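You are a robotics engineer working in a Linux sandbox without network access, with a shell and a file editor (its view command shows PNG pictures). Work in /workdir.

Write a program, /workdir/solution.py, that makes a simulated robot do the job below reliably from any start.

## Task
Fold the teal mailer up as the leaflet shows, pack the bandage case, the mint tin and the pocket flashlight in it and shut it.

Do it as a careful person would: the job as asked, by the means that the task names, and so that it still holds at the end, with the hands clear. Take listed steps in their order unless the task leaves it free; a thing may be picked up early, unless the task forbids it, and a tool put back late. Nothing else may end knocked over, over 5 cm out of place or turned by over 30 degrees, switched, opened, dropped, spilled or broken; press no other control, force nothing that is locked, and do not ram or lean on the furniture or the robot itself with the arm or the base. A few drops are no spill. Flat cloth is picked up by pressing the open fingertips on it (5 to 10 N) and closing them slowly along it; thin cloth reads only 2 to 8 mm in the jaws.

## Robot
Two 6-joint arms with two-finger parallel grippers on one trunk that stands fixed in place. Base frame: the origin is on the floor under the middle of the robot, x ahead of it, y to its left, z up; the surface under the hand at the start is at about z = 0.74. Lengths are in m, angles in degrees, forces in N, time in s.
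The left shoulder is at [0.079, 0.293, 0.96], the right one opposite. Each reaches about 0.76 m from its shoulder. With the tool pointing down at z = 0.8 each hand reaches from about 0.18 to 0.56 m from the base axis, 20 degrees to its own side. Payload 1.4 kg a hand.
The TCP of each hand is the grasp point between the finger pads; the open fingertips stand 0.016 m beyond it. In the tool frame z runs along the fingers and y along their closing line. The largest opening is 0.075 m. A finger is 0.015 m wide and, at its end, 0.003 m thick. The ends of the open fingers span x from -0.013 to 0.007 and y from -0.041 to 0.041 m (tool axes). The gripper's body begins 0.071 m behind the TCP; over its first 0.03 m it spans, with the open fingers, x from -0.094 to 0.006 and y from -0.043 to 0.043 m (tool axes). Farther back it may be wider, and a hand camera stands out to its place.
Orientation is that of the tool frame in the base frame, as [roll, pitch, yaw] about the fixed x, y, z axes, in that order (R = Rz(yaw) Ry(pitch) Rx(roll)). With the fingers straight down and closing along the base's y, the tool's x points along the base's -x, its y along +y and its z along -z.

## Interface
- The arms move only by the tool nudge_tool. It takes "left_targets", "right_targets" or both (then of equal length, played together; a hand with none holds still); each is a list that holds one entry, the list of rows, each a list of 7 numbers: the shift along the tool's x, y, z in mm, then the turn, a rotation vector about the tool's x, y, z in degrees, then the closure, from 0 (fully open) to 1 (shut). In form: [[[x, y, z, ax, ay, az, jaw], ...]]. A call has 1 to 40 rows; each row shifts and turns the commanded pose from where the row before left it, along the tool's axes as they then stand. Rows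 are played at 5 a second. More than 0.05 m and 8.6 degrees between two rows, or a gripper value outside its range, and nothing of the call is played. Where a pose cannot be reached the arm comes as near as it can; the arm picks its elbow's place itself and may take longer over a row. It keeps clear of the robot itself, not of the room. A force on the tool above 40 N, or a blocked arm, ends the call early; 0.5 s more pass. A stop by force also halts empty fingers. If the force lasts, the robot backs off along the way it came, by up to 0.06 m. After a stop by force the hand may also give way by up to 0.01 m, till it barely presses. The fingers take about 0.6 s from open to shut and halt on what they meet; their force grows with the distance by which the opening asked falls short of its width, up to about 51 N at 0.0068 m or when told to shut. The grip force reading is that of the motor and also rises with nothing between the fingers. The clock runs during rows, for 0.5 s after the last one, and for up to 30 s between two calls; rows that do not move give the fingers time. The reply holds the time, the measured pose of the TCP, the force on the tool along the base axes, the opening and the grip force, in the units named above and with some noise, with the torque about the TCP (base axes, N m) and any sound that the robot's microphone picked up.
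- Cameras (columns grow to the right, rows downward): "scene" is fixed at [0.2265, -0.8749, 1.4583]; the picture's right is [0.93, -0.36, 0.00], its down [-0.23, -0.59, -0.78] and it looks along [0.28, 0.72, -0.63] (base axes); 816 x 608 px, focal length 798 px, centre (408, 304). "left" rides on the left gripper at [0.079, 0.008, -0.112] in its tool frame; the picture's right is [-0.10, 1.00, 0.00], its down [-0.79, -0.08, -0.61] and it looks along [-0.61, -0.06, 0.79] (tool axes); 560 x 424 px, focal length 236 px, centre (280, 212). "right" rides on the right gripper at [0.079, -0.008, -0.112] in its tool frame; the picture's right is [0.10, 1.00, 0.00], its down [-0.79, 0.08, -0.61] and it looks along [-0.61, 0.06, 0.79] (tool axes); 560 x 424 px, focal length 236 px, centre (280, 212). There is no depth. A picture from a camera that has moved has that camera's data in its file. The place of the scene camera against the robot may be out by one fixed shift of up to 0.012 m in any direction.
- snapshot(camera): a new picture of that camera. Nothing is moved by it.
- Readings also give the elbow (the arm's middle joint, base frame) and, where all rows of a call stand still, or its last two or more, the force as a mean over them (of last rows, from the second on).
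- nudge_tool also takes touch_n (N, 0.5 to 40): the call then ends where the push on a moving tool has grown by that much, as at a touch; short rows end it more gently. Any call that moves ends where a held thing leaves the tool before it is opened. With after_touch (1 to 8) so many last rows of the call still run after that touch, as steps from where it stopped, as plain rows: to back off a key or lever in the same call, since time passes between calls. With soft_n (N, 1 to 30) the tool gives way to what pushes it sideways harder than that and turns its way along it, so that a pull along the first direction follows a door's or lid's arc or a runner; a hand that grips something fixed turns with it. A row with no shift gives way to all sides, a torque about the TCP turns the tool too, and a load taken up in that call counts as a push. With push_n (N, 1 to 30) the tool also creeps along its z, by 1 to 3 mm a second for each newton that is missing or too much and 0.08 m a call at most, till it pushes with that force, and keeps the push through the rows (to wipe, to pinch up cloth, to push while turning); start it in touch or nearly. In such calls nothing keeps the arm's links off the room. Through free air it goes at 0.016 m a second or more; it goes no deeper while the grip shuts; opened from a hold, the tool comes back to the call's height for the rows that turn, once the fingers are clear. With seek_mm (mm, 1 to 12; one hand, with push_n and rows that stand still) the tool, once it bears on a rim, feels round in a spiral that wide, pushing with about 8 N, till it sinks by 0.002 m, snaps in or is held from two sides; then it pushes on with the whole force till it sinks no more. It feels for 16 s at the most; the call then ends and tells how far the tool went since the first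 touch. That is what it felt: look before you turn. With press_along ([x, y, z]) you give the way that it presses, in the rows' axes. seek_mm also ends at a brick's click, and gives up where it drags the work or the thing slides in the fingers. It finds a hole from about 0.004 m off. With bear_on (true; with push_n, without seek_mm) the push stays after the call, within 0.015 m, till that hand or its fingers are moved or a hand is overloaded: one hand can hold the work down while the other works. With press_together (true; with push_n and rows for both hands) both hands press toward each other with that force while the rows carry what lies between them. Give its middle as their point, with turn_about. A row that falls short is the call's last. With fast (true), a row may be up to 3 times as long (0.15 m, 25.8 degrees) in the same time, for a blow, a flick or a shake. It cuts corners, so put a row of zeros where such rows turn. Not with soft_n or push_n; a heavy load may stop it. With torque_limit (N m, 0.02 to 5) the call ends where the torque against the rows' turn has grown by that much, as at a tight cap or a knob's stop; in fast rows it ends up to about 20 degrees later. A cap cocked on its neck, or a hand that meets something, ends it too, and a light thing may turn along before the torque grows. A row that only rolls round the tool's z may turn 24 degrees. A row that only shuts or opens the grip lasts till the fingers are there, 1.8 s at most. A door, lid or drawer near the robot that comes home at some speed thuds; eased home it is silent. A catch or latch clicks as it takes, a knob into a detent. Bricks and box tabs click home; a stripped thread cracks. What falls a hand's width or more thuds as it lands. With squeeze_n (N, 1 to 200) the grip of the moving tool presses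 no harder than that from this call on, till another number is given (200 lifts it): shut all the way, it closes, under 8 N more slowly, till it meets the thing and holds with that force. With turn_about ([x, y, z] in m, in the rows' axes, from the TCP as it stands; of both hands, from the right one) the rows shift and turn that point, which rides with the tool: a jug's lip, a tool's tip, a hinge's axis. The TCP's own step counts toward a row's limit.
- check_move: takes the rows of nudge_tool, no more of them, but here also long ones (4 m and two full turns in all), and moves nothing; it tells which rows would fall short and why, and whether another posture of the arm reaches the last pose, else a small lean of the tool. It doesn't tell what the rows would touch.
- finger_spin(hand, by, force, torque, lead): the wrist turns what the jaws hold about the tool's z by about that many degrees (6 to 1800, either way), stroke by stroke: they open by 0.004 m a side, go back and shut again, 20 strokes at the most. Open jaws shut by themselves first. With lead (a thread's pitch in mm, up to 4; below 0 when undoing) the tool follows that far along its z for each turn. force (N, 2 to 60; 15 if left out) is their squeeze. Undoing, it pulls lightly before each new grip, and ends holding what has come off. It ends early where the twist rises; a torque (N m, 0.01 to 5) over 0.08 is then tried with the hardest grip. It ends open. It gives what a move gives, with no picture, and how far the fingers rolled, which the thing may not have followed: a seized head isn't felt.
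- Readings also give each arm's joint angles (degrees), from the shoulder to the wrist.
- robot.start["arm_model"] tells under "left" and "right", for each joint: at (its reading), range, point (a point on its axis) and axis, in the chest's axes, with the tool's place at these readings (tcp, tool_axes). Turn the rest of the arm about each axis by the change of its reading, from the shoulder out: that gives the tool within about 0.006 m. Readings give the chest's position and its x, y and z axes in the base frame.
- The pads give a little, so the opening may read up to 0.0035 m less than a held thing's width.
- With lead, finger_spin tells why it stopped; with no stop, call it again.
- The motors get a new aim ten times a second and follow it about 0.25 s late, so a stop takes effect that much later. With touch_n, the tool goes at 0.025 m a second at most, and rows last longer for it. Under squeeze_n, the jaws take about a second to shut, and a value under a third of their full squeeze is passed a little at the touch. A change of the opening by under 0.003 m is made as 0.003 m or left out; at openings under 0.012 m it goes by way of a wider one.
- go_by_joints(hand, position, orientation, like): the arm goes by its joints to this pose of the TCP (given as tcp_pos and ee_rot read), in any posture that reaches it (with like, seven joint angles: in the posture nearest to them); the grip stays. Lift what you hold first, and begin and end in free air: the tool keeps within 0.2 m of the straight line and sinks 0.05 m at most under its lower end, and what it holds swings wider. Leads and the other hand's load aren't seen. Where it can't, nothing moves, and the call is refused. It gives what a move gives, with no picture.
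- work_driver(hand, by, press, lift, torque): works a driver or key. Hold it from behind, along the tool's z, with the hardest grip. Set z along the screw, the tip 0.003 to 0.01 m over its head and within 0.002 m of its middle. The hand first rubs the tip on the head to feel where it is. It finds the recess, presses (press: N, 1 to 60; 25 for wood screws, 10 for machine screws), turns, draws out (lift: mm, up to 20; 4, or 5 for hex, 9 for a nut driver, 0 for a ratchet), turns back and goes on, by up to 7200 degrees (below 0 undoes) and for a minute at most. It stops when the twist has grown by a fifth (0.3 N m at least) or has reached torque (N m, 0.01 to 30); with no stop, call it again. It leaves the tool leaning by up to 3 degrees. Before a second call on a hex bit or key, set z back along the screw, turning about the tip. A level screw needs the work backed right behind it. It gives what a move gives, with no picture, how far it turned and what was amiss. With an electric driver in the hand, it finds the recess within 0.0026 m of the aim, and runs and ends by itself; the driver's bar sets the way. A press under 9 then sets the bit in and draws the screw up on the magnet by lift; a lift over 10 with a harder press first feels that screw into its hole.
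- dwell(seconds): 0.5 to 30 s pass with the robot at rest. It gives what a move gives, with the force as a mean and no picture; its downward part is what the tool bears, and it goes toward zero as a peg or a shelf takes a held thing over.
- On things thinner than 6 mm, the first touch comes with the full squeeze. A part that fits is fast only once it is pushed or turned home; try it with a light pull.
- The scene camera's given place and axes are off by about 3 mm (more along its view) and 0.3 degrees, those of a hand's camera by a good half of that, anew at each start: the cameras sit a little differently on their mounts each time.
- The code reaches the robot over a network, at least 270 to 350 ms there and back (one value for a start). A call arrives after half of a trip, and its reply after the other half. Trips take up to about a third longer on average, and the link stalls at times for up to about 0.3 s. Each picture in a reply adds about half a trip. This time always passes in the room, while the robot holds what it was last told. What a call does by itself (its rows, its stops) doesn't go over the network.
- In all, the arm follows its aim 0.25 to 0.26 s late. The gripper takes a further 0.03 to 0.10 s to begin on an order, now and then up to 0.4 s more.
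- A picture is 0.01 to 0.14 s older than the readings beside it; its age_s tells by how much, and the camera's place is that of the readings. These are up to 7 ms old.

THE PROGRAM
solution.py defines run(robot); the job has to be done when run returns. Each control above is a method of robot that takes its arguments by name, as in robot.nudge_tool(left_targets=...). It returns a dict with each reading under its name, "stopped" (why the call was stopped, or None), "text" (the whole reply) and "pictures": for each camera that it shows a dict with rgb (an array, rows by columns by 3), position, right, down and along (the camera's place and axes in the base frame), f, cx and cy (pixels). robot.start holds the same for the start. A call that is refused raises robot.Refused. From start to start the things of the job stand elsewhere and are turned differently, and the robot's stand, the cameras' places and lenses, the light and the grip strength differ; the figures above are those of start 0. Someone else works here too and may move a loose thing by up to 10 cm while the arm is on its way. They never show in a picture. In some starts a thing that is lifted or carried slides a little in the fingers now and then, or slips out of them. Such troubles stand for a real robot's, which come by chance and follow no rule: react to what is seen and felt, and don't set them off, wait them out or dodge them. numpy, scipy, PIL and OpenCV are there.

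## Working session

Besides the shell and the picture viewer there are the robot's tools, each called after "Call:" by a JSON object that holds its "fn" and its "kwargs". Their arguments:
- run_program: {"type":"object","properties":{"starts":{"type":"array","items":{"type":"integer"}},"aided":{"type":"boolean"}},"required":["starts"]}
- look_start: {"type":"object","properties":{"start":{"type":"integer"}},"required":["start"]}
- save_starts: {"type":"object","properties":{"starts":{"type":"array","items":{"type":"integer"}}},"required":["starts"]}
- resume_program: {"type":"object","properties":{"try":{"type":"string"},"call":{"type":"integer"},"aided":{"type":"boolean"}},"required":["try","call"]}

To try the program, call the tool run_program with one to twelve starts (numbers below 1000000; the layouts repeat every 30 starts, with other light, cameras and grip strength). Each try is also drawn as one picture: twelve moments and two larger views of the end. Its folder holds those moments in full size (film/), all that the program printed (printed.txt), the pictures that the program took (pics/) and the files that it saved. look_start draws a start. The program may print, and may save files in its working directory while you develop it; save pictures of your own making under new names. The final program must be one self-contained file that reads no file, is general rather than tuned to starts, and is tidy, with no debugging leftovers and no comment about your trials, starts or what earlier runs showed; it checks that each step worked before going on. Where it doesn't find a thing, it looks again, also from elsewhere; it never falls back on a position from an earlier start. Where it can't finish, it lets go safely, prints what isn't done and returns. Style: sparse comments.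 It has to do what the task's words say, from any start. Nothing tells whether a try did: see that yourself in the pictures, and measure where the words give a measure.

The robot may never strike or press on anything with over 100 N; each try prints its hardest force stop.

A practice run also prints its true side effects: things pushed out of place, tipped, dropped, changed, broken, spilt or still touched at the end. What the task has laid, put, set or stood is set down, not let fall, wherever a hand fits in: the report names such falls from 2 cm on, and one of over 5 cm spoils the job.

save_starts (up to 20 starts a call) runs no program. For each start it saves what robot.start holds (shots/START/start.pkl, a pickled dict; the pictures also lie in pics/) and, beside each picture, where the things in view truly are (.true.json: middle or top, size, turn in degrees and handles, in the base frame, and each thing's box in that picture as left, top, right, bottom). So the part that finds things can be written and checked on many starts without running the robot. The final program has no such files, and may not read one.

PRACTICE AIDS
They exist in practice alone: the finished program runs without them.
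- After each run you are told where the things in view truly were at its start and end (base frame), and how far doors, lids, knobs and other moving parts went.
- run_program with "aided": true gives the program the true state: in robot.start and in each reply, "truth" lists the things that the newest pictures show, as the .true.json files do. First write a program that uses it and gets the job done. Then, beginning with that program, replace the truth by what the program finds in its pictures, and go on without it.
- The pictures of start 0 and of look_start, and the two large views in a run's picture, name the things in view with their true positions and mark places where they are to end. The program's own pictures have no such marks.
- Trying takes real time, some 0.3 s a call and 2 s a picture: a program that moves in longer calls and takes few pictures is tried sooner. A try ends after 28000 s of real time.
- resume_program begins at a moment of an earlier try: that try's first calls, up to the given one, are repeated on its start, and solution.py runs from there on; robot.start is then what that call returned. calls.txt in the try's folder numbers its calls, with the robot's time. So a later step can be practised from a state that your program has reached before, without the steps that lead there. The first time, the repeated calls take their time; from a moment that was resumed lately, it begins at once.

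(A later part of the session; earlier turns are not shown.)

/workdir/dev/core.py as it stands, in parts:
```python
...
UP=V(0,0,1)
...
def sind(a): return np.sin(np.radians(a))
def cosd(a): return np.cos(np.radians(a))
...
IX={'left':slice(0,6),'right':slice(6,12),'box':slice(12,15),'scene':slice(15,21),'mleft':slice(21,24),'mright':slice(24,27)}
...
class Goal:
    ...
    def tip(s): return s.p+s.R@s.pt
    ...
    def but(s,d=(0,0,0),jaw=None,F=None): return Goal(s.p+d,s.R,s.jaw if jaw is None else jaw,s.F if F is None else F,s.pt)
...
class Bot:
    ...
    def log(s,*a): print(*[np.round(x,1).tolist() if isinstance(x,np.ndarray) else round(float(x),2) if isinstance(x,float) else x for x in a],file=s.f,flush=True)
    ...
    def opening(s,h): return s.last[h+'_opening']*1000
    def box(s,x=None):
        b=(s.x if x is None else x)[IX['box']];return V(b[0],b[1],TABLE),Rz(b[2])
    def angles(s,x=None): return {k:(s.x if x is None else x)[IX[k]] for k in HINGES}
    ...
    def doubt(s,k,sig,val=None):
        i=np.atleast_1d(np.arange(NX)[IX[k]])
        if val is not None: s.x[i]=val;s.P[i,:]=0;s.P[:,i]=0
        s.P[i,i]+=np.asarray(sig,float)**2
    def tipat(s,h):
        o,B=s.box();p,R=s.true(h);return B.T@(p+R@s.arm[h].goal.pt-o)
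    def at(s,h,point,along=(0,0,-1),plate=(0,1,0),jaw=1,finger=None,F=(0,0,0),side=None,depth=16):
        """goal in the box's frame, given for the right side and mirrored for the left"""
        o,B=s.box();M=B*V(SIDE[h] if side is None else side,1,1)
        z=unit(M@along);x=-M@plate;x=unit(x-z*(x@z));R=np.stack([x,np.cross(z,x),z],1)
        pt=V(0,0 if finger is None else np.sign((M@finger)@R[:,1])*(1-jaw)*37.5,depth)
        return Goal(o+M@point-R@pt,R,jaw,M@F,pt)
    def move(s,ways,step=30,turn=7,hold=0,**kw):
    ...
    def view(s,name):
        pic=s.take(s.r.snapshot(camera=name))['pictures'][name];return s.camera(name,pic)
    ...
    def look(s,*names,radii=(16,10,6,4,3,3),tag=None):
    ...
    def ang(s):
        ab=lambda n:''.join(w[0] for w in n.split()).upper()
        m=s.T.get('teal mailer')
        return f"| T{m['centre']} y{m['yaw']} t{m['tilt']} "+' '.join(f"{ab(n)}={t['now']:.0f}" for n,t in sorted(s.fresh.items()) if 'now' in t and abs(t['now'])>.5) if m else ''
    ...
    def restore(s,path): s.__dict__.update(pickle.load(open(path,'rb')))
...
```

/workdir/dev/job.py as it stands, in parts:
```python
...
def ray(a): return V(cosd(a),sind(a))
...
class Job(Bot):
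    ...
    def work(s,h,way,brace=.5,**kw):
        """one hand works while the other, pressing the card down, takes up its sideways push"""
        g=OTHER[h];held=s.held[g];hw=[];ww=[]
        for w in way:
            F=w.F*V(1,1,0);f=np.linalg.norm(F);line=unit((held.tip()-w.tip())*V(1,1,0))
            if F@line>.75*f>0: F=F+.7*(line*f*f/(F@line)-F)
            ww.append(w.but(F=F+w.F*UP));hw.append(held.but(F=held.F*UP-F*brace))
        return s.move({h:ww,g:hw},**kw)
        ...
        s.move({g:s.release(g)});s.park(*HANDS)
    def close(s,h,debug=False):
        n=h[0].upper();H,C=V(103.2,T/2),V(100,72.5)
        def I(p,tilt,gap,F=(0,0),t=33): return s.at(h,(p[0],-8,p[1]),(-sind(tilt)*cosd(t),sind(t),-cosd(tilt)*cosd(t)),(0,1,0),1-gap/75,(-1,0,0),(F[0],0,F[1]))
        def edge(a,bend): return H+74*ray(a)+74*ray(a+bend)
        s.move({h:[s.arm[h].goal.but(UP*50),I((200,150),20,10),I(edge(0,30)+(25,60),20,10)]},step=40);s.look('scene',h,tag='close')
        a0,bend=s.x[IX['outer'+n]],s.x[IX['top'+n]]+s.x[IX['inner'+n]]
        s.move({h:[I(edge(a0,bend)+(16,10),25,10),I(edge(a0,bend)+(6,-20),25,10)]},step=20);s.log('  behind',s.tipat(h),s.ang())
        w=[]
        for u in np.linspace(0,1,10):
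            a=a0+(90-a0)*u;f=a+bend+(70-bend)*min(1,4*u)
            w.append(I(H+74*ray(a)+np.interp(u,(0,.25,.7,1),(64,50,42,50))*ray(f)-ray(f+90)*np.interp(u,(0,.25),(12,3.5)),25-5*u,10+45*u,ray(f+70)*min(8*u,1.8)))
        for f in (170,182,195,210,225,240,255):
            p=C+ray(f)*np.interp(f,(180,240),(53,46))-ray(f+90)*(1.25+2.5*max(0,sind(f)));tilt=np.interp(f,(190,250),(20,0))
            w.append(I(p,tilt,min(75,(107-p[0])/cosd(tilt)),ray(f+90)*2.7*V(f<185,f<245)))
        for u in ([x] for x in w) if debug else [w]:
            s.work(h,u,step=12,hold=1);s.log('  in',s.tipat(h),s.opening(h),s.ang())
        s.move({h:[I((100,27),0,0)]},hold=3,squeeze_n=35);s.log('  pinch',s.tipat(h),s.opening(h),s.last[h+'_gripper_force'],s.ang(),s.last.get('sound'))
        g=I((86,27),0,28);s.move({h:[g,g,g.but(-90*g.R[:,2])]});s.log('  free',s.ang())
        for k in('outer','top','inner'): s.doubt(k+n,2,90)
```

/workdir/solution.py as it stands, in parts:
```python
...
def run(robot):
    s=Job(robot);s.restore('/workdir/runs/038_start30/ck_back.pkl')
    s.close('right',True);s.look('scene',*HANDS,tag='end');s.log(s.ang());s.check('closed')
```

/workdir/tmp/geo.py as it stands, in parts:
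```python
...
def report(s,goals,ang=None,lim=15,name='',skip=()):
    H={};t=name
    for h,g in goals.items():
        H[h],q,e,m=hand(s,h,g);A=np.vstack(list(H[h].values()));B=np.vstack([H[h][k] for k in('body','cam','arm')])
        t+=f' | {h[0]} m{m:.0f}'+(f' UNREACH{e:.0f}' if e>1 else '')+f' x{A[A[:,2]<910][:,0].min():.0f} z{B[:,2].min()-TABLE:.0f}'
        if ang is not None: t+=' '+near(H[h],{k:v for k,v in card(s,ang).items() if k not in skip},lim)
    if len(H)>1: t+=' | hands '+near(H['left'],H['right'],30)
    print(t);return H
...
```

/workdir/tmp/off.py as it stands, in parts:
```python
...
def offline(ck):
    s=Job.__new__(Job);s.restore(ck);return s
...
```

```bash
cd /workdir && cat runs/039_start30/log.txt | cut -c1-260; ls runs/039_start30 runs/039_start30/film; cat tmp/sheet.py; cat tmp/off.py
```

```text
look close [(211, 355), (77, 105)] med 0.41 box [421.0, -8.1, -93.4] front=72 back=93 fearR=89 bearR=94 topR=18 innerR=15 fearL=89 bearL=75 topL=-2 innerL=2
  behind [245.8, -10.3, 20.2] | T[0.412, -0.009, 0.742] y-93.0 t0 BW=92 FW=70 LBE=76 LFE=88 LLW=-1 L=-1 RIW=24 RWT=11
  in [238.5, -10.7, 24.5] 8.9 | T[0.412, -0.009, 0.742] y-93.0 t0 BW=92 FW=70 LBE=76 LFE=88 LLW=-1 L=-1 RIW=24 RWT=13
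  in [211.5, -7.2, 60.8] 13.8 | T[0.413, -0.009, 0.742] y-93.0 t0 BW=92 LBE=75 LFE=88 LLW=-1 RBE=92 RFE=89 RIW=36 ROW=8 RWT=20
  in [178.3, -6.9, 81.1] 19.7 | T[0.413, -0.009, 0.742] y-93.0 t0 BW=92 LBE=75 LFE=88 LLW=-1 RFE=89 RIW=47 ROW=16 RWT=28
  in [160.1, -7.3, 88.4] 25.4 | T[0.413, -0.009, 0.742] y-93.0 t0 LBE=76 LFE=88 LLW=-1 RBE=92 RFE=89 RIW=52 ROW=24 RWT=32
  in [145.8, -7.6, 95.3] 29.7 | T[0.413, -0.009, 0.742] y-93.0 t0 LBE=76 LFE=88 LLW=-1 RBE=92 RFE=89 RIW=53 ROW=32 RWT=32
  in [129.3, -7.3, 101.0] 35.1 | T[0.413, -0.009, 0.742] y-93.0 t0 LBE=76 LFE=88 LLW=-1 RBE=92 RFE=89 RIW=55 ROW=40 RWT=32
  in [114.4, -7.5, 100.4] 41.0 | T[0.413, -0.009, 0.742] y-93.0 t0 LBE=76 LFE=88 LLW=-1 RBE=92 RFE=89 RIW=58 ROW=47 RWT=33
  in [96.5, -8.0, 101.4] 45.1 | T[0.413, -0.009, 0.742] y-93.0 t0 LBE=76 LFE=88 LLW=-1 RBE=92 RFE=89 RIW=58 RLW=-1 ROW=57 RWT=33
  in [77.7, -8.0, 98.9] 51.0 | T[0.413, -0.009, 0.742] y-93.0 t0 LBE=76 LFE=88 LLW=-1 RBE=92 RFE=89 RIW=59 RLW=-2 ROW=66 RWT=32
  in [65.1, -6.5, 98.3] 55.1 | T[0.414, -0.009, 0.741] y-93.0 t0 LBE=75 LFE=88 LLW=-1 RBE=92 RFE=89 RIW=57 RLW=-2 ROW=70 RWT=34
  in [61.8, 0.5, 92.2] 62.4 | T[0.418, -0.006, 0.741] y-91.0 t0 LBE=75 LFE=88 LLW=-1 RBE=92 RFE=81 RIW=30 RLW=-2 ROW=61 RWT=73
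  in [58.3, 11.4, 92.0] 62.6 | T[0.424, -0.001, 0.741] y-89.0 t0 LBE=74 LFE=88 LLW=-1 RBE=92 RFE=79 RIW=29 RLW=-2 ROW=60 RWT=74
  in [59.3, 13.8, 89.4] 59.7 | T[0.426, 0.0, 0.741] y-88.0 t0 LBE=74 LFE=88 LLW=-1 RBE=92 RFE=81 RIW=27 RLW=-2 ROW=61 RWT=75
  in [58.1, 18.7, 86.4] 51.8 | T[0.429, 0.0, 0.741] y-87.0 t0 LBE=73 LFE=88 LLW=-1 RBE=92 RFE=93 RIW=24 RLW=-2 ROW=66 RWT=77
  in [63.6, 19.1, 81.4] 42.7 | T[0.429, 0.0, 0.741] y-87.0 t0 LBE=73 LFE=88 LLW=-1 RBE=92 RFE=98 RIW=32 RLW=-2 ROW=68 RWT=70
  in [66.2, 22.8, 80.5] 32.1 | T[0.43, 0.0, 0.741] y-86.0 t0 LBE=72 LFE=88 LLW=-1 RBE=92 RFE=103 RIW=44 RLW=-2 ROW=70 RWT=60
  in [69.9, 25.0, 80.0] 20.0 | T[0.43, 0.0, 0.741] y-86.0 t0 LBE=72 LFE=88 LLW=-1 RBE=92 RFE=106 RIW=46 RLW=-2 ROW=71 RWT=58
  pinch [78.1, 28.4, 79.3] 0.0 4.8 | T[0.43, 0.0, 0.741] y-86.0 t0 LBE=72 LFE=88 LLW=-1 RBE=92 RFE=108 RIW=46 RLW=-2 ROW=72 RWT=59 None
  free | T[0.411, 0.003, 0.741] y-96.0 t0 BW=92 LBE=80 LFE=88 LLW=-1 RFE=89 RIW=41 RLW=-1 ROW=46 RWT=55
look end [(79, 343), (37, 140), (48, 211)] med 1.27 box [420.4, -8.3, -93.5] front=72 back=93 fearR=89 bearR=94 outerR=90 topR=90 innerR=90 fearL=88 bearL=75
| T[0.411, 0.003, 0.741] y-96.0 t0 BW=92 LBE=80 LFE=88 LLW=-1 RFE=89 RIW=41 RLW=-1 ROW=46 RWT=55
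CHECKPOINT closed 143
runs/039_start30:
calls.txt
ck_closed.pkl
film
film.png
log.txt
pics
printed.txt
solution.py
v120_close.png
v143_end.png

runs/039_start30/film:
00_147s.png
01_155s.png
02_173s.png
03_183s.png
04_195s.png
05_207s.png
06_230s.png
07_244s.png
08_247s.png
09_261s.png
10_280s.png
11_281s.png
import sys,glob,os
from PIL import Image,ImageDraw
# usage: sheet.py [run] cols scale crop(x0,y0,x1,y1 or -) names...
a=sys.argv[1:]
d=sorted(glob.glob('/workdir/runs/*'))[-1]
if a[0].startswith('r'): d=glob.glob('/workdir/runs/%03d_*'%int(a.pop(0)[1:]))[0]
cols=int(a[0]);sc=float(a[1]);crop=None if a[2]=='-' else tuple(map(int,a[2].split(',')))
fs=[]
for n in a[3:]: fs+=sorted(glob.glob(f'{d}/pics/*{n}*.png')) or sorted(glob.glob(f'{d}/{n}*.png'))
ims=[]
for f in fs:
    im=Image.open(f).convert('RGB')
    if crop: im=im.crop(crop)
    im=im.resize((int(im.width*sc),int(im.height*sc)),Image.LANCZOS); ImageDraw.Draw(im).text((3,3),os.path.basename(f),fill=(255,255,0)); ims.append(im)
w=max(i.width for i in ims);h=max(i.height for i in ims)
W=Image.new('RGB',(w*cols,h*((len(ims)+cols-1)//cols)))
for k,i in enumerate(ims): W.paste(i,(k%cols*w,k//cols*h))
W.save('/workdir/tmp/a.png')
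import sys,pickle; sys.path.insert(0,'/workdir/dev')
from job import *
def offline(ck):
    s=Job.__new__(Job);s.restore(ck);return s
if __name__=='__main__':
  s=offline('runs/022_start30/ck_bears.pkl')
  for x,y,f,pl,inw,br,fwd in [(55,25,22,70,30,7,5),(0,20,22,50,46,0,5),(0,20,22,50,46,7,5),(20,5,22,80,32,7,5),(45,35,15,20,25,0,5),(0,20,18,50,40,7,5),(0,20,18,50,40,7,-10),(0,20,18,50,40,7,20)]:
    g=s.hold('left',x,y,f,plate=pl,inward=inw,fwd=fwd)[-1];g=g.but(F=g.F+V(-br,0,0))
    p,R=s.command('left',g);p0,R0=s.command('left',g.but(F=(0,0,0)))
    k=s.arm['left'].kin;q=k.ik(p,R)[0];q0=k.ik(p0,R0)[0]
    print((x,y,f,pl,inw,br,fwd),(p-p0).round(),np.linalg.norm(p-p0).round(),np.linalg.norm(logR(R0.T@R)).round(),(q-q0).round(1),q0.round())
```

View /workdir/start0/pics/000_scene.png

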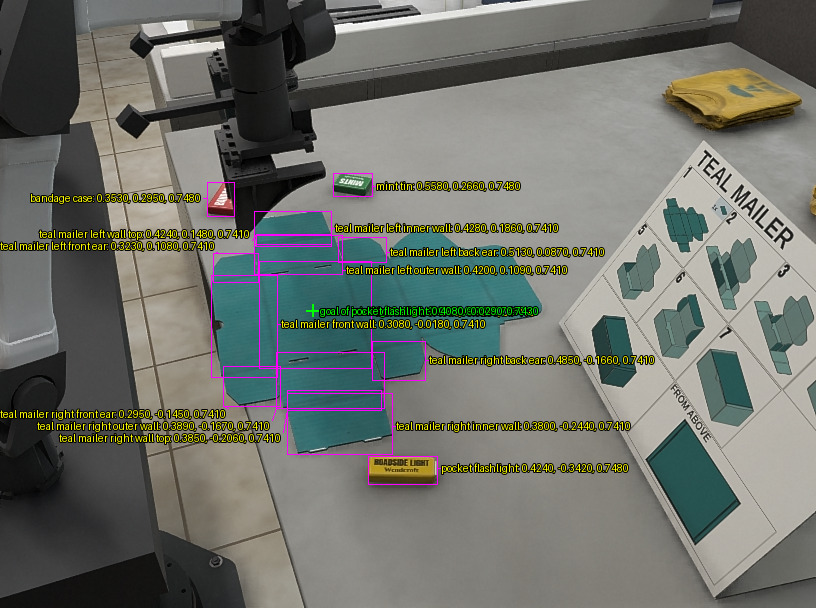

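```bash
cd /workdir && python3 tmp/sheet.py r39 3 0.7 - film/08 film/09 film/10 && python3 -c "
from PIL import Image
print(Image.open('runs/039_start30/film/08_247s.png').size)"
```

```text
(640, 400)
```

View /workdir/runs/039_start30/film.png

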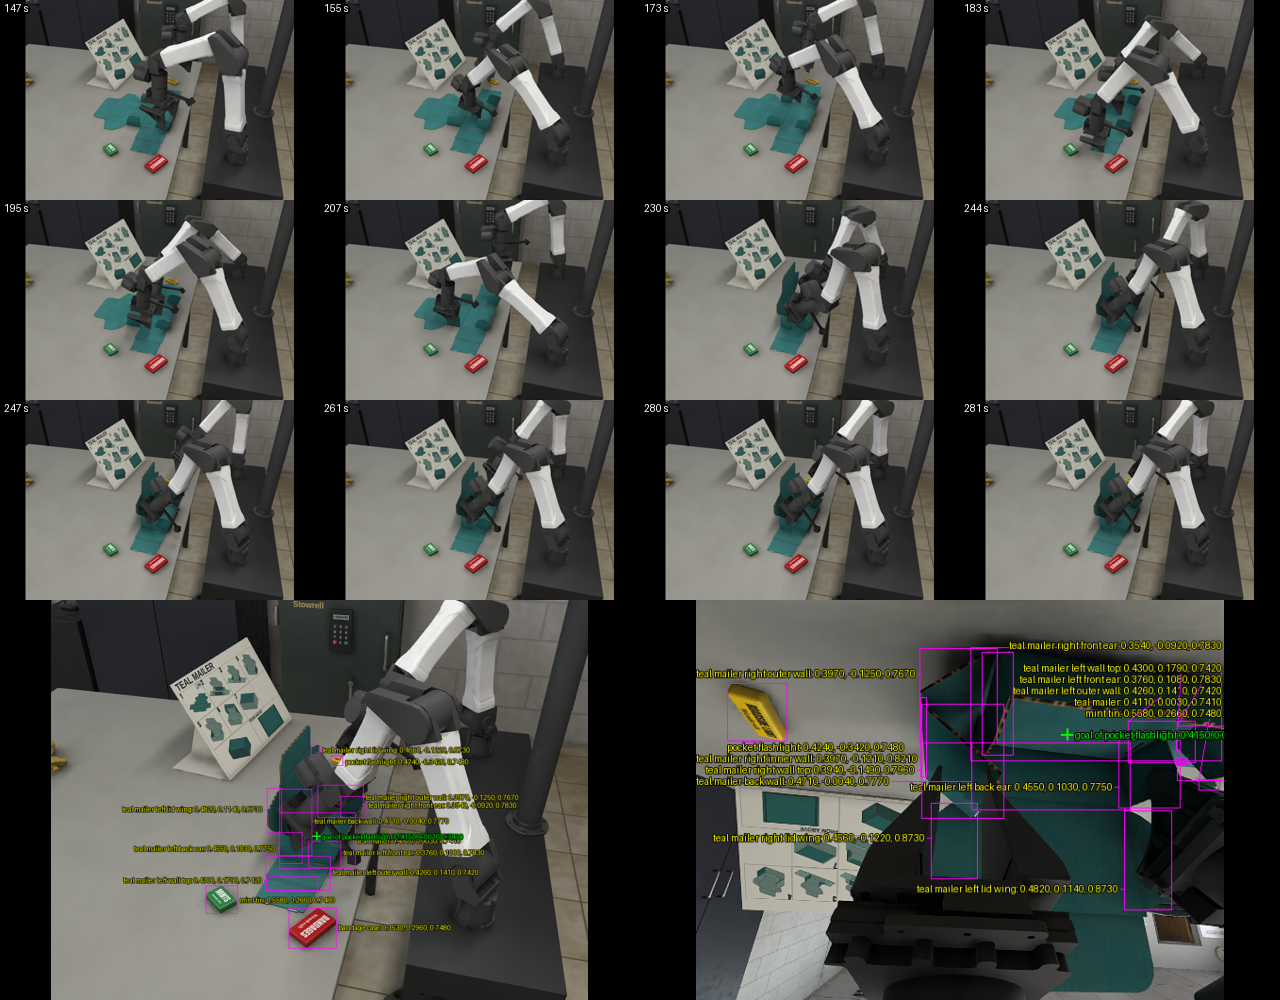

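```bash
cd /workdir && python3 - <<'E'
s=open('dev/job.py').read()
i=s.index("    def close(s,h")
s=s[:i]+'''    def rollway(s,h,a0,bend0,t=33):
        H,C=V(103.2,T/2),V(99,73)
        def I(p,tilt,gap,F=(0,0)): return s.at(h,(p[0],-8,p[1]),(-sind(tilt)*cosd(t),sind(t),-cosd(tilt)*cosd(t)),(0,1,0),1-gap/75,(-1,0,0),(F[0],0,F[1]))
        def between(p,q,F): d=q-p;return I(p,np.degrees(np.arctan2(-d[1],d[0])),np.linalg.norm(d),F)
        edge=H+74*ray(a0)+74*ray(a0+bend0);w=[I(edge+(25,60),20,10),I(edge+(16,10),25,10),I(edge+(6,-20),25,10)]
        for u in np.linspace(0,1,7):
            a=a0+(56-a0)*u;f=a+bend0+(88-bend0)*min(1,2.2*u)
            w.append(I(H+76*ray(a)+np.interp(u,(0,.4,1),(64,52,48))*ray(f)-ray(f+90)*np.interp(u,(0,.4),(12,3.5)),25+20*min(1,1.5*u),10+62*u,ray(f+80)*min(8*u,2.2)))
        for a in (66,74,82,90):
            w.append(between(H+79*ray(a)+50*ray(a+90),H+55*ray(a)-ray(a+90)*np.interp(a,(66,74),(6,1.2)),ray(a+90)*np.interp(a,(66,90),(1.5,4))+ray(a+180)*1.5))
        for f,z in ((195,47),(210,40),(225,33),(240,29),(255,27)):
            w.append(between(C+ray(f)*np.interp(f,(180,240),(50,46))-ray(f+90)*3,V(104.5,z),V(-3,-3*(f<245))))
        return w,I
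    def close(s,h,debug=False):
        n=h[0].upper()
        def way(): return s.rollway(h,s.x[IX['outer'+n]],s.x[IX['top'+n]]+s.x[IX['inner'+n]])
        w,I=way()
        s.move({h:[s.arm[h].goal.but(UP*50),I((200,150),20,10),w[0]]},step=40);s.look('scene',h,tag='close')
        w,I=way()
        s.move({h:w[1:3]},step=20);s.log('  behind',s.tipat(h),s.ang())
        for u in [w[3:9]]+[[x] for x in w[9:]] if debug else [w[3:]]:
            s.work(h,u,step=12,hold=1);s.log('  in',s.tipat(h),s.tipat(h)-s.box()[1].T@(u[-1].tip()-s.box()[0]),s.opening(h),s.ang())
        s.move({h:[I((100,27),0,0)]},hold=3,squeeze_n=35);s.log('  pinch',s.tipat(h),s.opening(h),s.last[h+'_gripper_force'],s.ang(),s.last.get('sound'))
        g=I((86,27),0,28);s.move({h:[g,g,g.but(-90*g.R[:,2])]});s.log('  free',s.ang())
        for k in('outer','top','inner'): s.doubt(k+n,2,90)
'''
open('dev/job.py','w').write(s)
E
cat > tmp/t1.py <<'E'
from geo import *
s=offline('runs/038_start30/ck_back.pkl')
w,I=s.rollway('right',0,35)
for g in w:
    o,B=s.box();p=B.T@(g.tip()-o)
    report(s,{'right':g,'left':s.held['left']},s.angles(),name=f'{p.round()} gap{(1-g.jaw)*75:.0f}',skip=('outerR','topR','innerR','bearL'))
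E
python3 tmp/t1.py
```

```text
[263.  -8. 104.] gap10 | r m37 x234 z143  | l m48 x283 z60 f+/wingL 2, f-/fearL 5, f-/wingL 7, body/wingL 8, f+/lid 12, f-/lid 12 | hands 
[254.  -8.  54.] gap10 | r m32 x234 z90  | l m48 x283 z60 f+/wingL 2, f-/fearL 5, f-/wingL 7, body/wingL 8, f+/lid 12, f-/lid 12 | hands 
[244.  -8.  24.] gap10 | r m31 x234 z60  | l m48 x283 z60 f+/wingL 2, f-/fearL 5, f-/wingL 7, body/wingL 8, f+/lid 12, f-/lid 12 | hands 
[239.  -8.  28.] gap10 | r m31 x235 z64  | l m48 x283 z60 f+/wingL 2, f-/fearL 5, f-/wingL 7, body/wingL 8, f+/lid 12, f-/lid 12 | hands 
[212.  -8.  63.] gap20 | r m31 x236 z92  | l m48 x283 z60 f+/wingL 2, f-/fearL 5, f-/wingL 7, body/wingL 8, f+/lid 12, f-/lid 12 | hands 
[178.  -8.  80.] gap31 | r m31 x237 z102  | l m48 x283 z60 f+/wingL 2, f-/fearL 5, f-/wingL 7, body/wingL 8, f+/lid 12, f-/lid 12 | hands 
[151.  -8.  85.] gap41 | r m30 x238 z97  | l m48 x283 z60 f+/wingL 2, f-/fearL 5, f-/wingL 7, body/wingL 8, f+/lid 12, f-/lid 12 | hands 
[137.  -8.  90.] gap51 | r m29 x239 z91  | l m48 x283 z60 f+/wingL 2, f-/fearL 5, f-/wingL 7, body/wingL 8, f+/lid 12, f-/lid 12 | hands 
[123.  -8.  94.] gap62 | r m29 x239 z91  | l m48 x283 z60 f+/wingL 2, f-/fearL 5, f-/wingL 7, body/wingL 8, f+/lid 12, f-/lid 12 | hands 
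[109.  -8.  95.] gap72 | r m29 x240 z89  | l m48 x283 z60 f+/wingL 2, f-/fearL 5, f-/wingL 7, body/wingL 8, f+/lid 12, f-/lid 12 | hands 
[90. -8. 94.] gap61 | r m29 x241 z87  | l m48 x283 z60 f+/wingL 2, f-/fearL 5, f-/wingL 7, body/wingL 8, f+/lid 12, f-/lid 12 | hands 
[77. -8. 91.] gap57 | r m32 x242 z97  | l m48 x283 z60 f+/wingL 2, f-/fearL 5, f-/wingL 7, body/wingL 8, f+/lid 12, f-/lid 12 | hands 
[65. -8. 86.] gap57 | r m36 x243 z103 f-/fearR 10 | l m48 x283 z60 f+/wingL 2, f-/fearL 5, f-/wingL 7, body/wingL 8, f+/lid 12, f-/lid 12 | hands 
[53. -8. 80.] gap57 | r m41 x244 z106 f-/fearR 4, f-/bearR 13 | l m48 x283 z60 f+/wingL 2, f-/fearL 5, f-/wingL 7, body/wingL 8, f+/lid 12, f-/lid 12 | hands 
[51. -8. 63.] gap56 | r m45 x244 z98 f-/fearR 3, f-/bearR 10 | l m48 x283 z60 f+/wingL 2, f-/fearL 5, f-/wingL 7, body/wingL 8, f+/lid 12, f-/lid 12 | hands 
[56. -8. 52.] gap50 | r m47 x244 z91 f-/fearR 3, f-/bearR 10 | l m48 x283 z60 f+/wingL 2, f-/fearL 5, f-/wingL 7, body/wingL 8, f+/lid 12, f-/lid 12 | hands 
[64. -8. 42.] gap42 | r m46 x244 z83 f-/fearR 3, f-/bearR 11 | l m48 x283 z60 f+/wingL 2, f-/fearL 5, f-/wingL 7, body/wingL 8, f+/lid 12, f-/lid 12 | hands 
[73. -8. 35.] gap32 | r m47 x244 z78 f-/fearR 3, f-/bearR 11 | l m48 x283 z60 f+/wingL 2, f-/fearL 5, f-/wingL 7, body/wingL 8, f+/lid 12, f-/lid 12 | hands 
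[84. -8. 29.] gap20 | r m48 x244 z76 f-/fearR 4, f+/bearR 10, f-/bearR 10, f+/fearR 11 | l m48 x283 z60 f+/wingL 2, f-/fearL 5, f-/wingL 7, body/wingL 8, f+/lid 12, f-/lid 12 | hands 
```

Call:
{"fn": "resume_program", "kwargs": {"try": "038_start30", "call": 117, "aided": true}}

```text
start 30: the program ran to its end; ended at 275 s after 20 calls; force stops 1, the hardest at 40 N; side effects: welcome box left back ear is still touched; welcome box right inner is still touched; picture: runs/040_start30/film.png
truly, at the start (base frame, m): teal mailer middle [0.404, -0.029, 0.741], turned -96.0 degrees; bandage case middle [0.353, 0.296, 0.748], turned 60.0 degrees; teal mailer inside top [0.408, -0.029, 0.743], turned -96.0 degrees; mint tin middle [0.558, 0.266, 0.748], turned 144.0 degrees; pocket flashlight middle [0.424, -0.342, 0.748], turned -22.0 degrees; teal mailer left front ear middle [0.323, 0.108, 0.741], turned to -0.0 degrees (shut 90.0, open 0.0); teal mailer right front ear middle [0.295, -0.145, 0.741], turned to -0.0 degrees (shut 90.0, open 0.0); teal mailer front wall middle [0.308, -0.018, 0.741], turned to 0.0 degrees (shut 90.0, open 0.0); teal mailer right outer wall middle [0.389, -0.167, 0.741], turned to 0.0 degrees (shut 90.0, open 0.0); teal mailer left outer wall middle [0.42, 0.109, 0.741], turned to 0.0 degrees (shut 90.0, open 0.0); teal mailer left wall top middle [0.424, 0.148, 0.741], turned to 0.0 degrees (shut 90.0, open 0.0); teal mailer right wall top middle [0.385, -0.206, 0.741], turned to 0.0 degrees (shut 90.0, open 0.0); teal mailer left inner wall middle [0.428, 0.186, 0.741], turned to 0.0 degrees (shut 90.0, open 0.0); teal mailer right inner wall middle [0.38, -0.244, 0.741], turned to 0.0 degrees (shut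 90.0, open 0.0); teal mailer right back ear middle [0.485, -0.166, 0.741], turned to 0.0 degrees (shut 90.0, open 0.0); teal mailer back wall middle [0.501, -0.04, 0.741], turned to -0.0 degrees (shut 90.0, open 0.0)
truly, at the end (base frame, m): teal mailer middle [0.396, -0.003, 0.741], turned -100.0 degrees; bandage case middle [0.353, 0.296, 0.748], turned 60.0 degrees; teal mailer inside top [0.4, -0.004, 0.743], turned -100.0 degrees; mint tin middle [0.558, 0.266, 0.748], turned 144.0 degrees; pocket flashlight middle [0.424, -0.342, 0.748], turned -22.0 degrees; teal mailer left back ear middle [0.448, 0.093, 0.775], turned to 82.5 degrees (shut 90.0, open 0.0); teal mailer right inner wall middle [0.377, -0.11, 0.828], turned to 69.5 degrees (shut 90.0, open 0.0); teal mailer left outer wall middle [0.421, 0.134, 0.742], turned to 0.0 degrees (shut 90.0, open 0.0); teal mailer left front ear middle [0.369, 0.104, 0.783], turned to 87.8 degrees (shut 90.0, open 0.0); teal mailer right wall top middle [0.372, -0.139, 0.807], turned to 18.9 degrees (shut 90.0, open 0.0); teal mailer right front ear middle [0.333, -0.094, 0.783], turned to 87.8 degrees (shut 90.0, open 0.0); teal mailer left wall top middle [0.428, 0.172, 0.742], turned to 0.0 degrees (shut 90.0, open 0.0); teal mailer right outer wall middle [0.375, -0.122, 0.773], turned to 61.0 degrees (shut 90.0, open 0.0); teal mailer left lid wing middle [0.477, 0.103, 0.873], turned to -1.4 degrees (shut 90.0, open 0.0); teal mailer right lid wing middle [0.435, -0.131, 0.873], turned to -1.4 degrees (shut 90.0, open 0.0); teal mailer right back ear middle [0.412, -0.105, 0.775], turned to 94.3 degrees (shut 90.0, open 0.0)
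truly, parts that move: teal mailer left front ear turns from 90 (shut) to 0 (open) degrees: -0 at the start, -0 to 87.8 on the way, 87.8 at the end; teal mailer right front ear turns from 90 (shut) to 0 (open) degrees: -0 at the start, -0 to 120.5 on the way, 87.8 at the end; teal mailer front wall turns from 90 (shut) to 0 (open) degrees: 0 at the start, 0 to 74.9 on the way, 74.9 at the end; teal mailer right outer wall turns from 90 (shut) to 0 (open) degrees: 0 at the start, 0 to 91 on the way, 61 at the end; teal mailer left outer wall turns from 90 (shut) to 0 (open) degrees: 0 at the start, 0 to 0.2 on the way, 0 at the end; teal mailer left wall top turns from 90 (shut) to 0 (open) degrees: 0 at the start, 0 to 0 on the way, 0 at the end; teal mailer right wall top turns from 90 (shut) to 0 (open) degrees: 0 at the start, 0 to 35.4 on the way, 18.9 at the end; teal mailer left inner wall turns from 90 (shut) to 0 (open) degrees: 0 at the start, 0 to 0 on the way, -0 at the end
```

```bash
cd /workdir && tmp/lg 's/LBE=7. //;s/LFE=88 //;s/LLW=-1 //;s/RLW=-. //'
```

```text
look close [(213, 354), (84, 106)] med 0.42 box [421.0, -8.3, -93.4] front=72 back=93 fearR=89 bearR=94 topR=18 innerR=15 fearL=89 bearL=75 topL=-2 innerL=2
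  behind [245.1, -9.8, 20.0] | T[0.412, -0.009] y-93.0 BW=92 FW=70 L=-1 RIW=24 RWT=11
  in [124.8, -10.6, 89.2] [1.6, -2.6, -4.7] 61.3 | T[0.411, -0.008] y-94.0 RBE=92 RIW=65 ROW=35 RWT=35
  in [111.2, -11.0, 89.6] [2.3, -3.0, -5.7] 72.1 | T[0.41, -0.007] y-94.0 RBE=92 RIW=69 ROW=40 RWT=35
  in [91.9, -9.8, 90.8] [2.3, -1.8, -3.0] 61.3 | T[0.41, -0.007] y-95.0 RBE=92 RIW=68 ROW=55 RWT=32
  in [78.0, -9.1, 89.2] [1.1, -1.1, -1.7] 55.9 | T[0.41, -0.007] y-95.0 RBE=92 RIW=67 ROW=69 RWT=30
  in [67.4, -8.3, 85.5] [2.7, -0.3, -1.0] 55.9 | T[0.411, -0.007] y-94.0 RBE=92 RIW=70 ROW=74 RWT=30
  in [59.1, -7.8, 79.9] [5.9, 0.2, -0.4] 55.9 | T[0.411, -0.007] y-94.0 RBE=92 RFE=92 RIW=77 ROW=77 RWT=28
  in [47.6, -7.2, 72.7] [-3.3, 0.8, 9.5] 55.9 | T[0.411, -0.007] y-94.0 FW=73 RBE=92 RFE=114 RIW=80 ROW=87 RWT=24
  in [47.4, -5.4, 69.3] [-8.6, 2.6, 17.7] 53.2 | T[0.412, -0.006] y-94.0 FW=75 RBE=111 RFE=120 RIW=91 ROW=91 RWT=12
  in [48.0, 6.4, 70.8] [-15.7, 14.4, 28.9] 45.9 | T[0.42, 0.0] y-91.0 FW=75 RBE=117 RFE=120 RIW=92 ROW=91 RWT=11
EXTRA stopped in row 2 (right hand) the force on the tool passed its limit at 40 N (the readings are from after the stop); the commanded pose is now the measured one
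STOP stopped in row 2 (right hand): the force on the tool passed its limit at 40 N (the readings are from after the stop); the commanded pose is now the measured one
  in [70.9, 13.4, 70.5] [-2.5, 21.4, 35.9] 44.0 | T[0.424, 0.002] y-91.0 t1 RBE=96 RFE=102 RIW=82 ROW=88 RWT=22
  in [64.7, 12.3, 66.9] [-19.5, 20.3, 37.6] 23.2 | T[0.422, 0.003] y-91.0 RBE=100 RFE=92 RIW=104 ROW=91 RWT=24
  pinch [76.6, 13.0, 65.3] 22.1 29.6 | T[0.422, 0.004] y-90.0 RBE=107 RFE=92 RIW=107 ROW=91 RWT=22 None
  free | T[0.396, -0.003] y-100.0 LBE=82 RIW=70 ROW=61 RWT=19
look end [(86, 338), (21, 154), (34, 223)] med 1.22 box [421.1, -8.6, -93.4] front=72 back=93 fearR=89 bearR=94 outerR=90 topR=90 innerR=90 fearL=88 bearL=75 topL=-2 innerL=2
| T[0.396, -0.003] y-100.0 LBE=82 RIW=70 ROW=61 RWT=19
CHECKPOINT closed 137
```

```bash
cd /workdir && cat runs/040_start30/calls.txt | tail -22 | cut -c1-100; cat > solution.py <<'E'
import sys; sys.path.insert(0,'/workdir/dev')
from job import *
def run(robot):
    s=Job(robot);s.restore('/workdir/runs/038_start30/ck_back.pkl')
    h='right';n='R'
    def way(): return s.rollway(h,s.x[IX['outer'+n]],s.x[IX['top'+n]]+s.x[IX['inner'+n]])
    w,I=way()
    s.move({h:[s.arm[h].goal.but(UP*50),I((200,150),20,10),w[0]]},step=40);s.look('scene',h,tag='close')
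    w,I=way()
    s.move({h:w[1:3]},step=20);s.log('  behind',s.tipat(h),s.ang())
    for u in [w[3:11]]+[[x] for x in w[11:15]]:
        s.work(h,u,step=12,hold=1);s.view(h);s.view('scene');s.log('  in',s.tipat(h),s.tipat(h)-s.box()[1].T@(u[-1].tip()-s.box()[0]),s.opening(h),s.last['right_gripper_force'],s.ang())
E
```

```text
116 242.3 s nudge_tool
117 243.8 s nudge_tool
118 246.5 s nudge_tool
119 246.8 s snapshot
120 247.4 s snapshot
121 249.7 s nudge_tool
122 253.2 s nudge_tool
123 254.4 s nudge_tool
124 255.9 s nudge_tool
125 257.9 s nudge_tool
126 259.4 s nudge_tool
127 260.8 s nudge_tool
128 262.3 s nudge_tool
129 264.0 s nudge_tool
130 265.8 s nudge_tool
131 266.9 s nudge_tool
132 269.0 s nudge_tool
133 270.8 s nudge_tool
134 272.9 s nudge_tool
135 273.2 s snapshot
136 273.7 s snapshot
137 274.2 s snapshot
```

Call:
{"fn": "resume_program", "kwargs": {"try": "038_start30", "call": 117, "aided": true}}

```text
start 30: the program ran to its end; ended at 266 s after 19 calls; force stops 0; side effects: welcome box left back ear is still touched; welcome box right side is still touched; welcome box right inner is still touched; picture: runs/041_start30/film.png
truly, at the start (base frame, m): teal mailer middle [0.404, -0.029, 0.741], turned -96.0 degrees; bandage case middle [0.353, 0.296, 0.748], turned 60.0 degrees; teal mailer inside top [0.408, -0.029, 0.743], turned -96.0 degrees; mint tin middle [0.558, 0.266, 0.748], turned 144.0 degrees; pocket flashlight middle [0.424, -0.342, 0.748], turned -22.0 degrees; teal mailer left front ear middle [0.323, 0.108, 0.741], turned to -0.0 degrees (shut 90.0, open 0.0); teal mailer right front ear middle [0.295, -0.145, 0.741], turned to -0.0 degrees (shut 90.0, open 0.0); teal mailer front wall middle [0.308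, -0.018, 0.741], turned to 0.0 degrees (shut 90.0, open 0.0); teal mailer right outer wall middle [0.389, -0.167, 0.741], turned to 0.0 degrees (shut 90.0, open 0.0); teal mailer left outer wall middle [0.42, 0.109, 0.741], turned to 0.0 degrees (shut 90.0, open 0.0); teal mailer left wall top middle [0.424, 0.148, 0.741], turned to 0.0 degrees (shut 90.0, open 0.0); teal mailer right wall top middle [0.385, -0.206, 0.741], turned to 0.0 degrees (shut 90.0, open 0.0); teal mailer left inner wall middle [0.428, 0.186, 0.741], turned to 0.0 degrees (shut 90.0, open 0.0); teal mailer right inner wall middle [0.38, -0.244, 0.741], turned to 0.0 degrees (shut 90.0, open 0.0); teal mailer right back ear middle [0.485, -0.166, 0.741], turned to 0.0 degrees (shut 90.0, open 0.0); teal mailer back wall middle [0.501, -0.04, 0.741], turned to -0.0 degrees (shut 90.0, open 0.0)
truly, at the end (base frame, m): teal mailer middle [0.411, -0.006, 0.741], turned -94.0 degrees; bandage case middle [0.353, 0.296, 0.748], turned 60.0 degrees; teal mailer inside top [0.415, -0.007, 0.743], turned -94.0 degrees; mint tin middle [0.558, 0.266, 0.748], turned 144.0 degrees; teal mailer right inner wall middle [0.406, -0.076, 0.812], turned to 81.7 degrees (shut 90.0, open 0.0); teal mailer left back ear middle [0.452, 0.097, 0.775], turned to 77.0 degrees (shut 90.0, open 0.0); teal mailer right wall top middle [0.404, -0.111, 0.816], turned to 21.8 degrees (shut 90.0, open 0.0); teal mailer right outer wall middle [0.404, -0.111, 0.777], turned to 87.3 degrees (shut 90.0, open 0.0); teal mailer right front ear middle [0.358, -0.092, 0.782], turned to 112.7 degrees (shut 90.0, open 0.0); teal mailer left outer wall middle [0.421, 0.132, 0.742], turned to 0.2 degrees (shut 90.0, open 0.0);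 teal mailer left front ear middle [0.373, 0.098, 0.782], turned to 87.8 degrees (shut 90.0, open 0.0); teal mailer right back ear middle [0.437, -0.107, 0.775], turned to 92.5 degrees (shut 90.0, open 0.0); teal mailer left wall top middle [0.424, 0.171, 0.742], turned to 0.0 degrees (shut 90.0, open 0.0); teal mailer left lid wing middle [0.48, 0.108, 0.873], turned to -1.4 degrees (shut 90.0, open 0.0); teal mailer right lid wing middle [0.464, -0.129, 0.873], turned to -2.8 degrees (shut 90.0, open 0.0); teal mailer front wall middle [0.34, -0.001, 0.775], turned to 72.9 degrees (shut 90.0, open 0.0)
truly, parts that move: teal mailer left front ear turns from 90 (shut) to 0 (open) degrees: -0 at the start, -0 to 87.8 on the way, 87.8 at the end; teal mailer right front ear turns from 90 (shut) to 0 (open) degrees: -0 at the start, -0 to 112.7 on the way, 112.7 at the end; teal mailer front wall turns from 90 (shut) to 0 (open) degrees: 0 at the start, 0 to 72.9 on the way, 72.9 at the end; teal mailer right outer wall turns from 90 (shut) to 0 (open) degrees: 0 at the start, 0 to 87.3 on the way, 87.3 at the end; teal mailer left outer wall turns from 90 (shut) to 0 (open) degrees: 0 at the start, 0 to 0.2 on the way, 0.2 at the end; teal mailer left wall top turns from 90 (shut) to 0 (open) degrees: 0 at the start, 0 to 0 on the way, 0 at the end; teal mailer right wall top turns from 90 (shut) to 0 (open) degrees: 0 at the start, 0 to 31.9 on the way, 21.8 at the end; teal mailer left inner wall turns from 90 (shut) to 0 (open) degrees: 0 at the start, 0 to 0 on the way, -0 at the end
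```

```bash
cd /workdir && tmp/lg 's/LBE=7. //;s/LFE=88 //;s/LLW=-1 //;s/RLW=-. //'; ls runs/041*/pics | grep png; python3 tmp/sheet.py 3 1.3 100,60,460,340 _right
```

```text
look close [(212, 354), (83, 106)] med 0.4 box [421.0, -8.2, -93.4] front=72 back=93 fearR=89 bearR=94 topR=18 innerR=15 fearL=89 bearL=75 topL=-2 innerL=2
  behind [245.0, -11.0, 19.6] | T[0.412, -0.009] y-93.0 BW=92 FW=70 L=-1 RIW=24 RWT=11
  in [91.4, -9.2, 91.1] [1.7, -1.2, -2.7] 61.3 0.6 | T[0.41, -0.007] y-95.0 RBE=92 RIW=68 ROW=56 RWT=32
  in [77.6, -9.2, 89.7] [0.6, -1.2, -1.2] 55.9 1.7 | T[0.41, -0.007] y-95.0 RBE=92 RIW=68 ROW=70 RWT=29
  in [67.1, -8.1, 85.6] [2.4, -0.1, -0.8] 55.6 1.7 | T[0.41, -0.007] y-94.0 RBE=92 RIW=71 ROW=74 RWT=29
  in [58.8, -7.4, 79.7] [5.6, 0.6, -0.5] 55.9 2.2 | T[0.411, -0.006] y-94.0 RBE=92 RFE=91 RIW=79 ROW=78 RWT=26
  in [47.5, -6.8, 72.6] [-3.4, 1.2, 9.4] 55.9 2.2 | T[0.411, -0.006] y-94.0 FW=73 RBE=92 RFE=113 RIW=82 ROW=87 RWT=22
155_scene.png
156_right.png
159_right.png
160_scene.png
162_right.png
163_scene.png
165_right.png
166_scene.png
168_right.png
169_scene.png
171_right.png
172_scene.png
```

View /workdir/tmp/a.png

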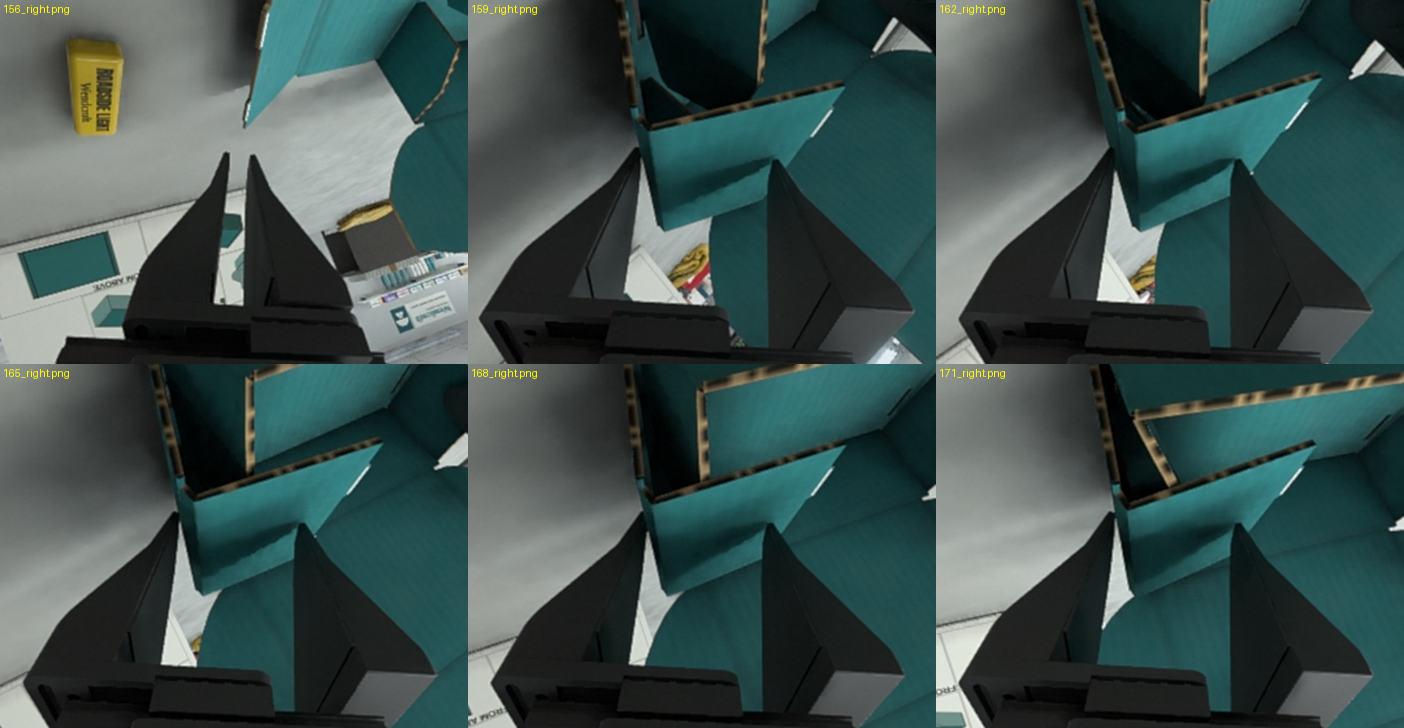

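```bash
cd /workdir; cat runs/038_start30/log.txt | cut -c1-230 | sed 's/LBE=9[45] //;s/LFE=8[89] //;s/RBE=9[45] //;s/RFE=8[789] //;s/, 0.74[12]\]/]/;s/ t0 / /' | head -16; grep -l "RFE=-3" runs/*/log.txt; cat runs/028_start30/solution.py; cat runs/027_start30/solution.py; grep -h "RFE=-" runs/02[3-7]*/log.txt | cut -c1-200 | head
```

```text
look stripR [(296, 391), (123, 208)] med 0.26 box [424.2, -5.2, -92.1] front=73 fearR=90 bearR=91 fearL=89 bearL=88
  settle [-1.1, 1.0, -2.1]
  settle [-0.8, 0.6, -1.8]
   push r,a [72.8, -0.9] | T[0.415, -0.006] y-92.0 FW=71 RFE=89
   lift r,a [73.9, 82.7] | T[0.415, -0.006] y-92.0 FW=71 RIW=54 RWT=32
look stripL [(218, 393), (123, 213)] med 0.26 box [424.0, -5.0, -92.1] front=73 fearR=90 bearR=91 topR=20 innerR=13 fearL=89 bearL=88
  settle [-2.3, -2.6, -1.7]
  settle [-1.9, -1.7, -1.8]
   push r,a [73.0, 1.3] | T[0.415, -0.006] y-92.0 FW=71 RWT=11
   lift r,a [66.1, 93.7] | T[0.415, -0.006] y-92.0 FW=71 RWT=11
CHECKPOINT strips 91
look bearL [(293, 396), (147, 179)] med 0.32 box [424.6, -5.6, -92.1] front=73 fearR=90 bearR=95 topR=20 innerR=13 fearL=89 bearL=88 topL=-2 innerL=3
  settle [-3.7, -0.9, -1.1]
  settle [-1.5, 0.6, -5.4]
  pinch [2.2, -0.3, 1.2] 2.2 50.9 | T[0.415, -0.007] y-92.0 FW=71 LBE=89 RIW=24
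  swung | T[0.412, -0.007] y-91.0 BW=48 FW=71 LBE=76 RIW=24
runs/026_start30/log.txt
import sys; sys.path.insert(0,'/workdir/dev')
from job import *
def run(robot):
    s=Job(robot);s.restore('/workdir/runs/027_start30/ck_front.pkl')
    s.front_ear('right');s.front_ear('left');s.check('fears');s.back_ear('right');s.back_ear('left');s.park(*HANDS);s.look('scene',*HANDS,tag='end');s.log(s.ang());s.check('ears')
import sys; sys.path.insert(0,'/workdir/dev')
from job import *
def run(robot):
    s=Job(robot);s.restore('/workdir/runs/022_start30/ck_placed.pkl')
    s.front();s.check('front');s.front_ear('right');s.front_ear('left');s.check('fears');s.back_ear('right');s.back_ear('left');s.park(*HANDS);s.look('scene',*HANDS,tag='end');s.log(s.ang());s.check('ears')
| T[0.445, 0.005, 0.742] y-94.0 t0 FW=63 LBE=95 LFE=-1 RBE=95 RFE=-1
   front r,z [-39.3, 39.5] | T[0.411, -0.006, 0.741] y-92.0 t0 FW=135 LFE=-1 RFE=-1
   front r,z [-49.4, 17.5] | T[0.411, -0.006, 0.741] y-92.0 t0 FW=160 LFE=-70 RFE=-70
   front r,z [26.6, 95.3] | T[0.411, -0.006, 0.741] y-92.0 t0 FW=84 LFE=-36 RFE=-36
   bearL r,z [56.8, 0.1] | T[0.411, -0.006, 0.741] y-92.0 t0 FW=84 RBE=95 RFE=-36
   bearL r,z [42.8, 38.5] | T[0.411, -0.006, 0.741] y-92.0 t0 FW=84 LBE=41 RBE=95 RFE=-36
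   bearL r,z [35.7, 39.8] | T[0.412, -0.008, 0.741] y-93.0 t0 FW=84 LBE=43 RBE=95 RFE=-36
   bearL r,z [-2.7, 3.1] | T[0.412, -0.012, 0.741] y-93.0 t0 FW=84 RBE=94 RFE=-36
   bearL r,z [25.7, 78.6] | T[0.412, -0.012, 0.741] y-93.0 t0 FW=84 LBE=10 RBE=94 RFE=-36
| T[0.412, -0.011, 0.742] y-93.0 t0 FW=84 LBE=10 LFE=-36 RBE=94 RFE=-36
```

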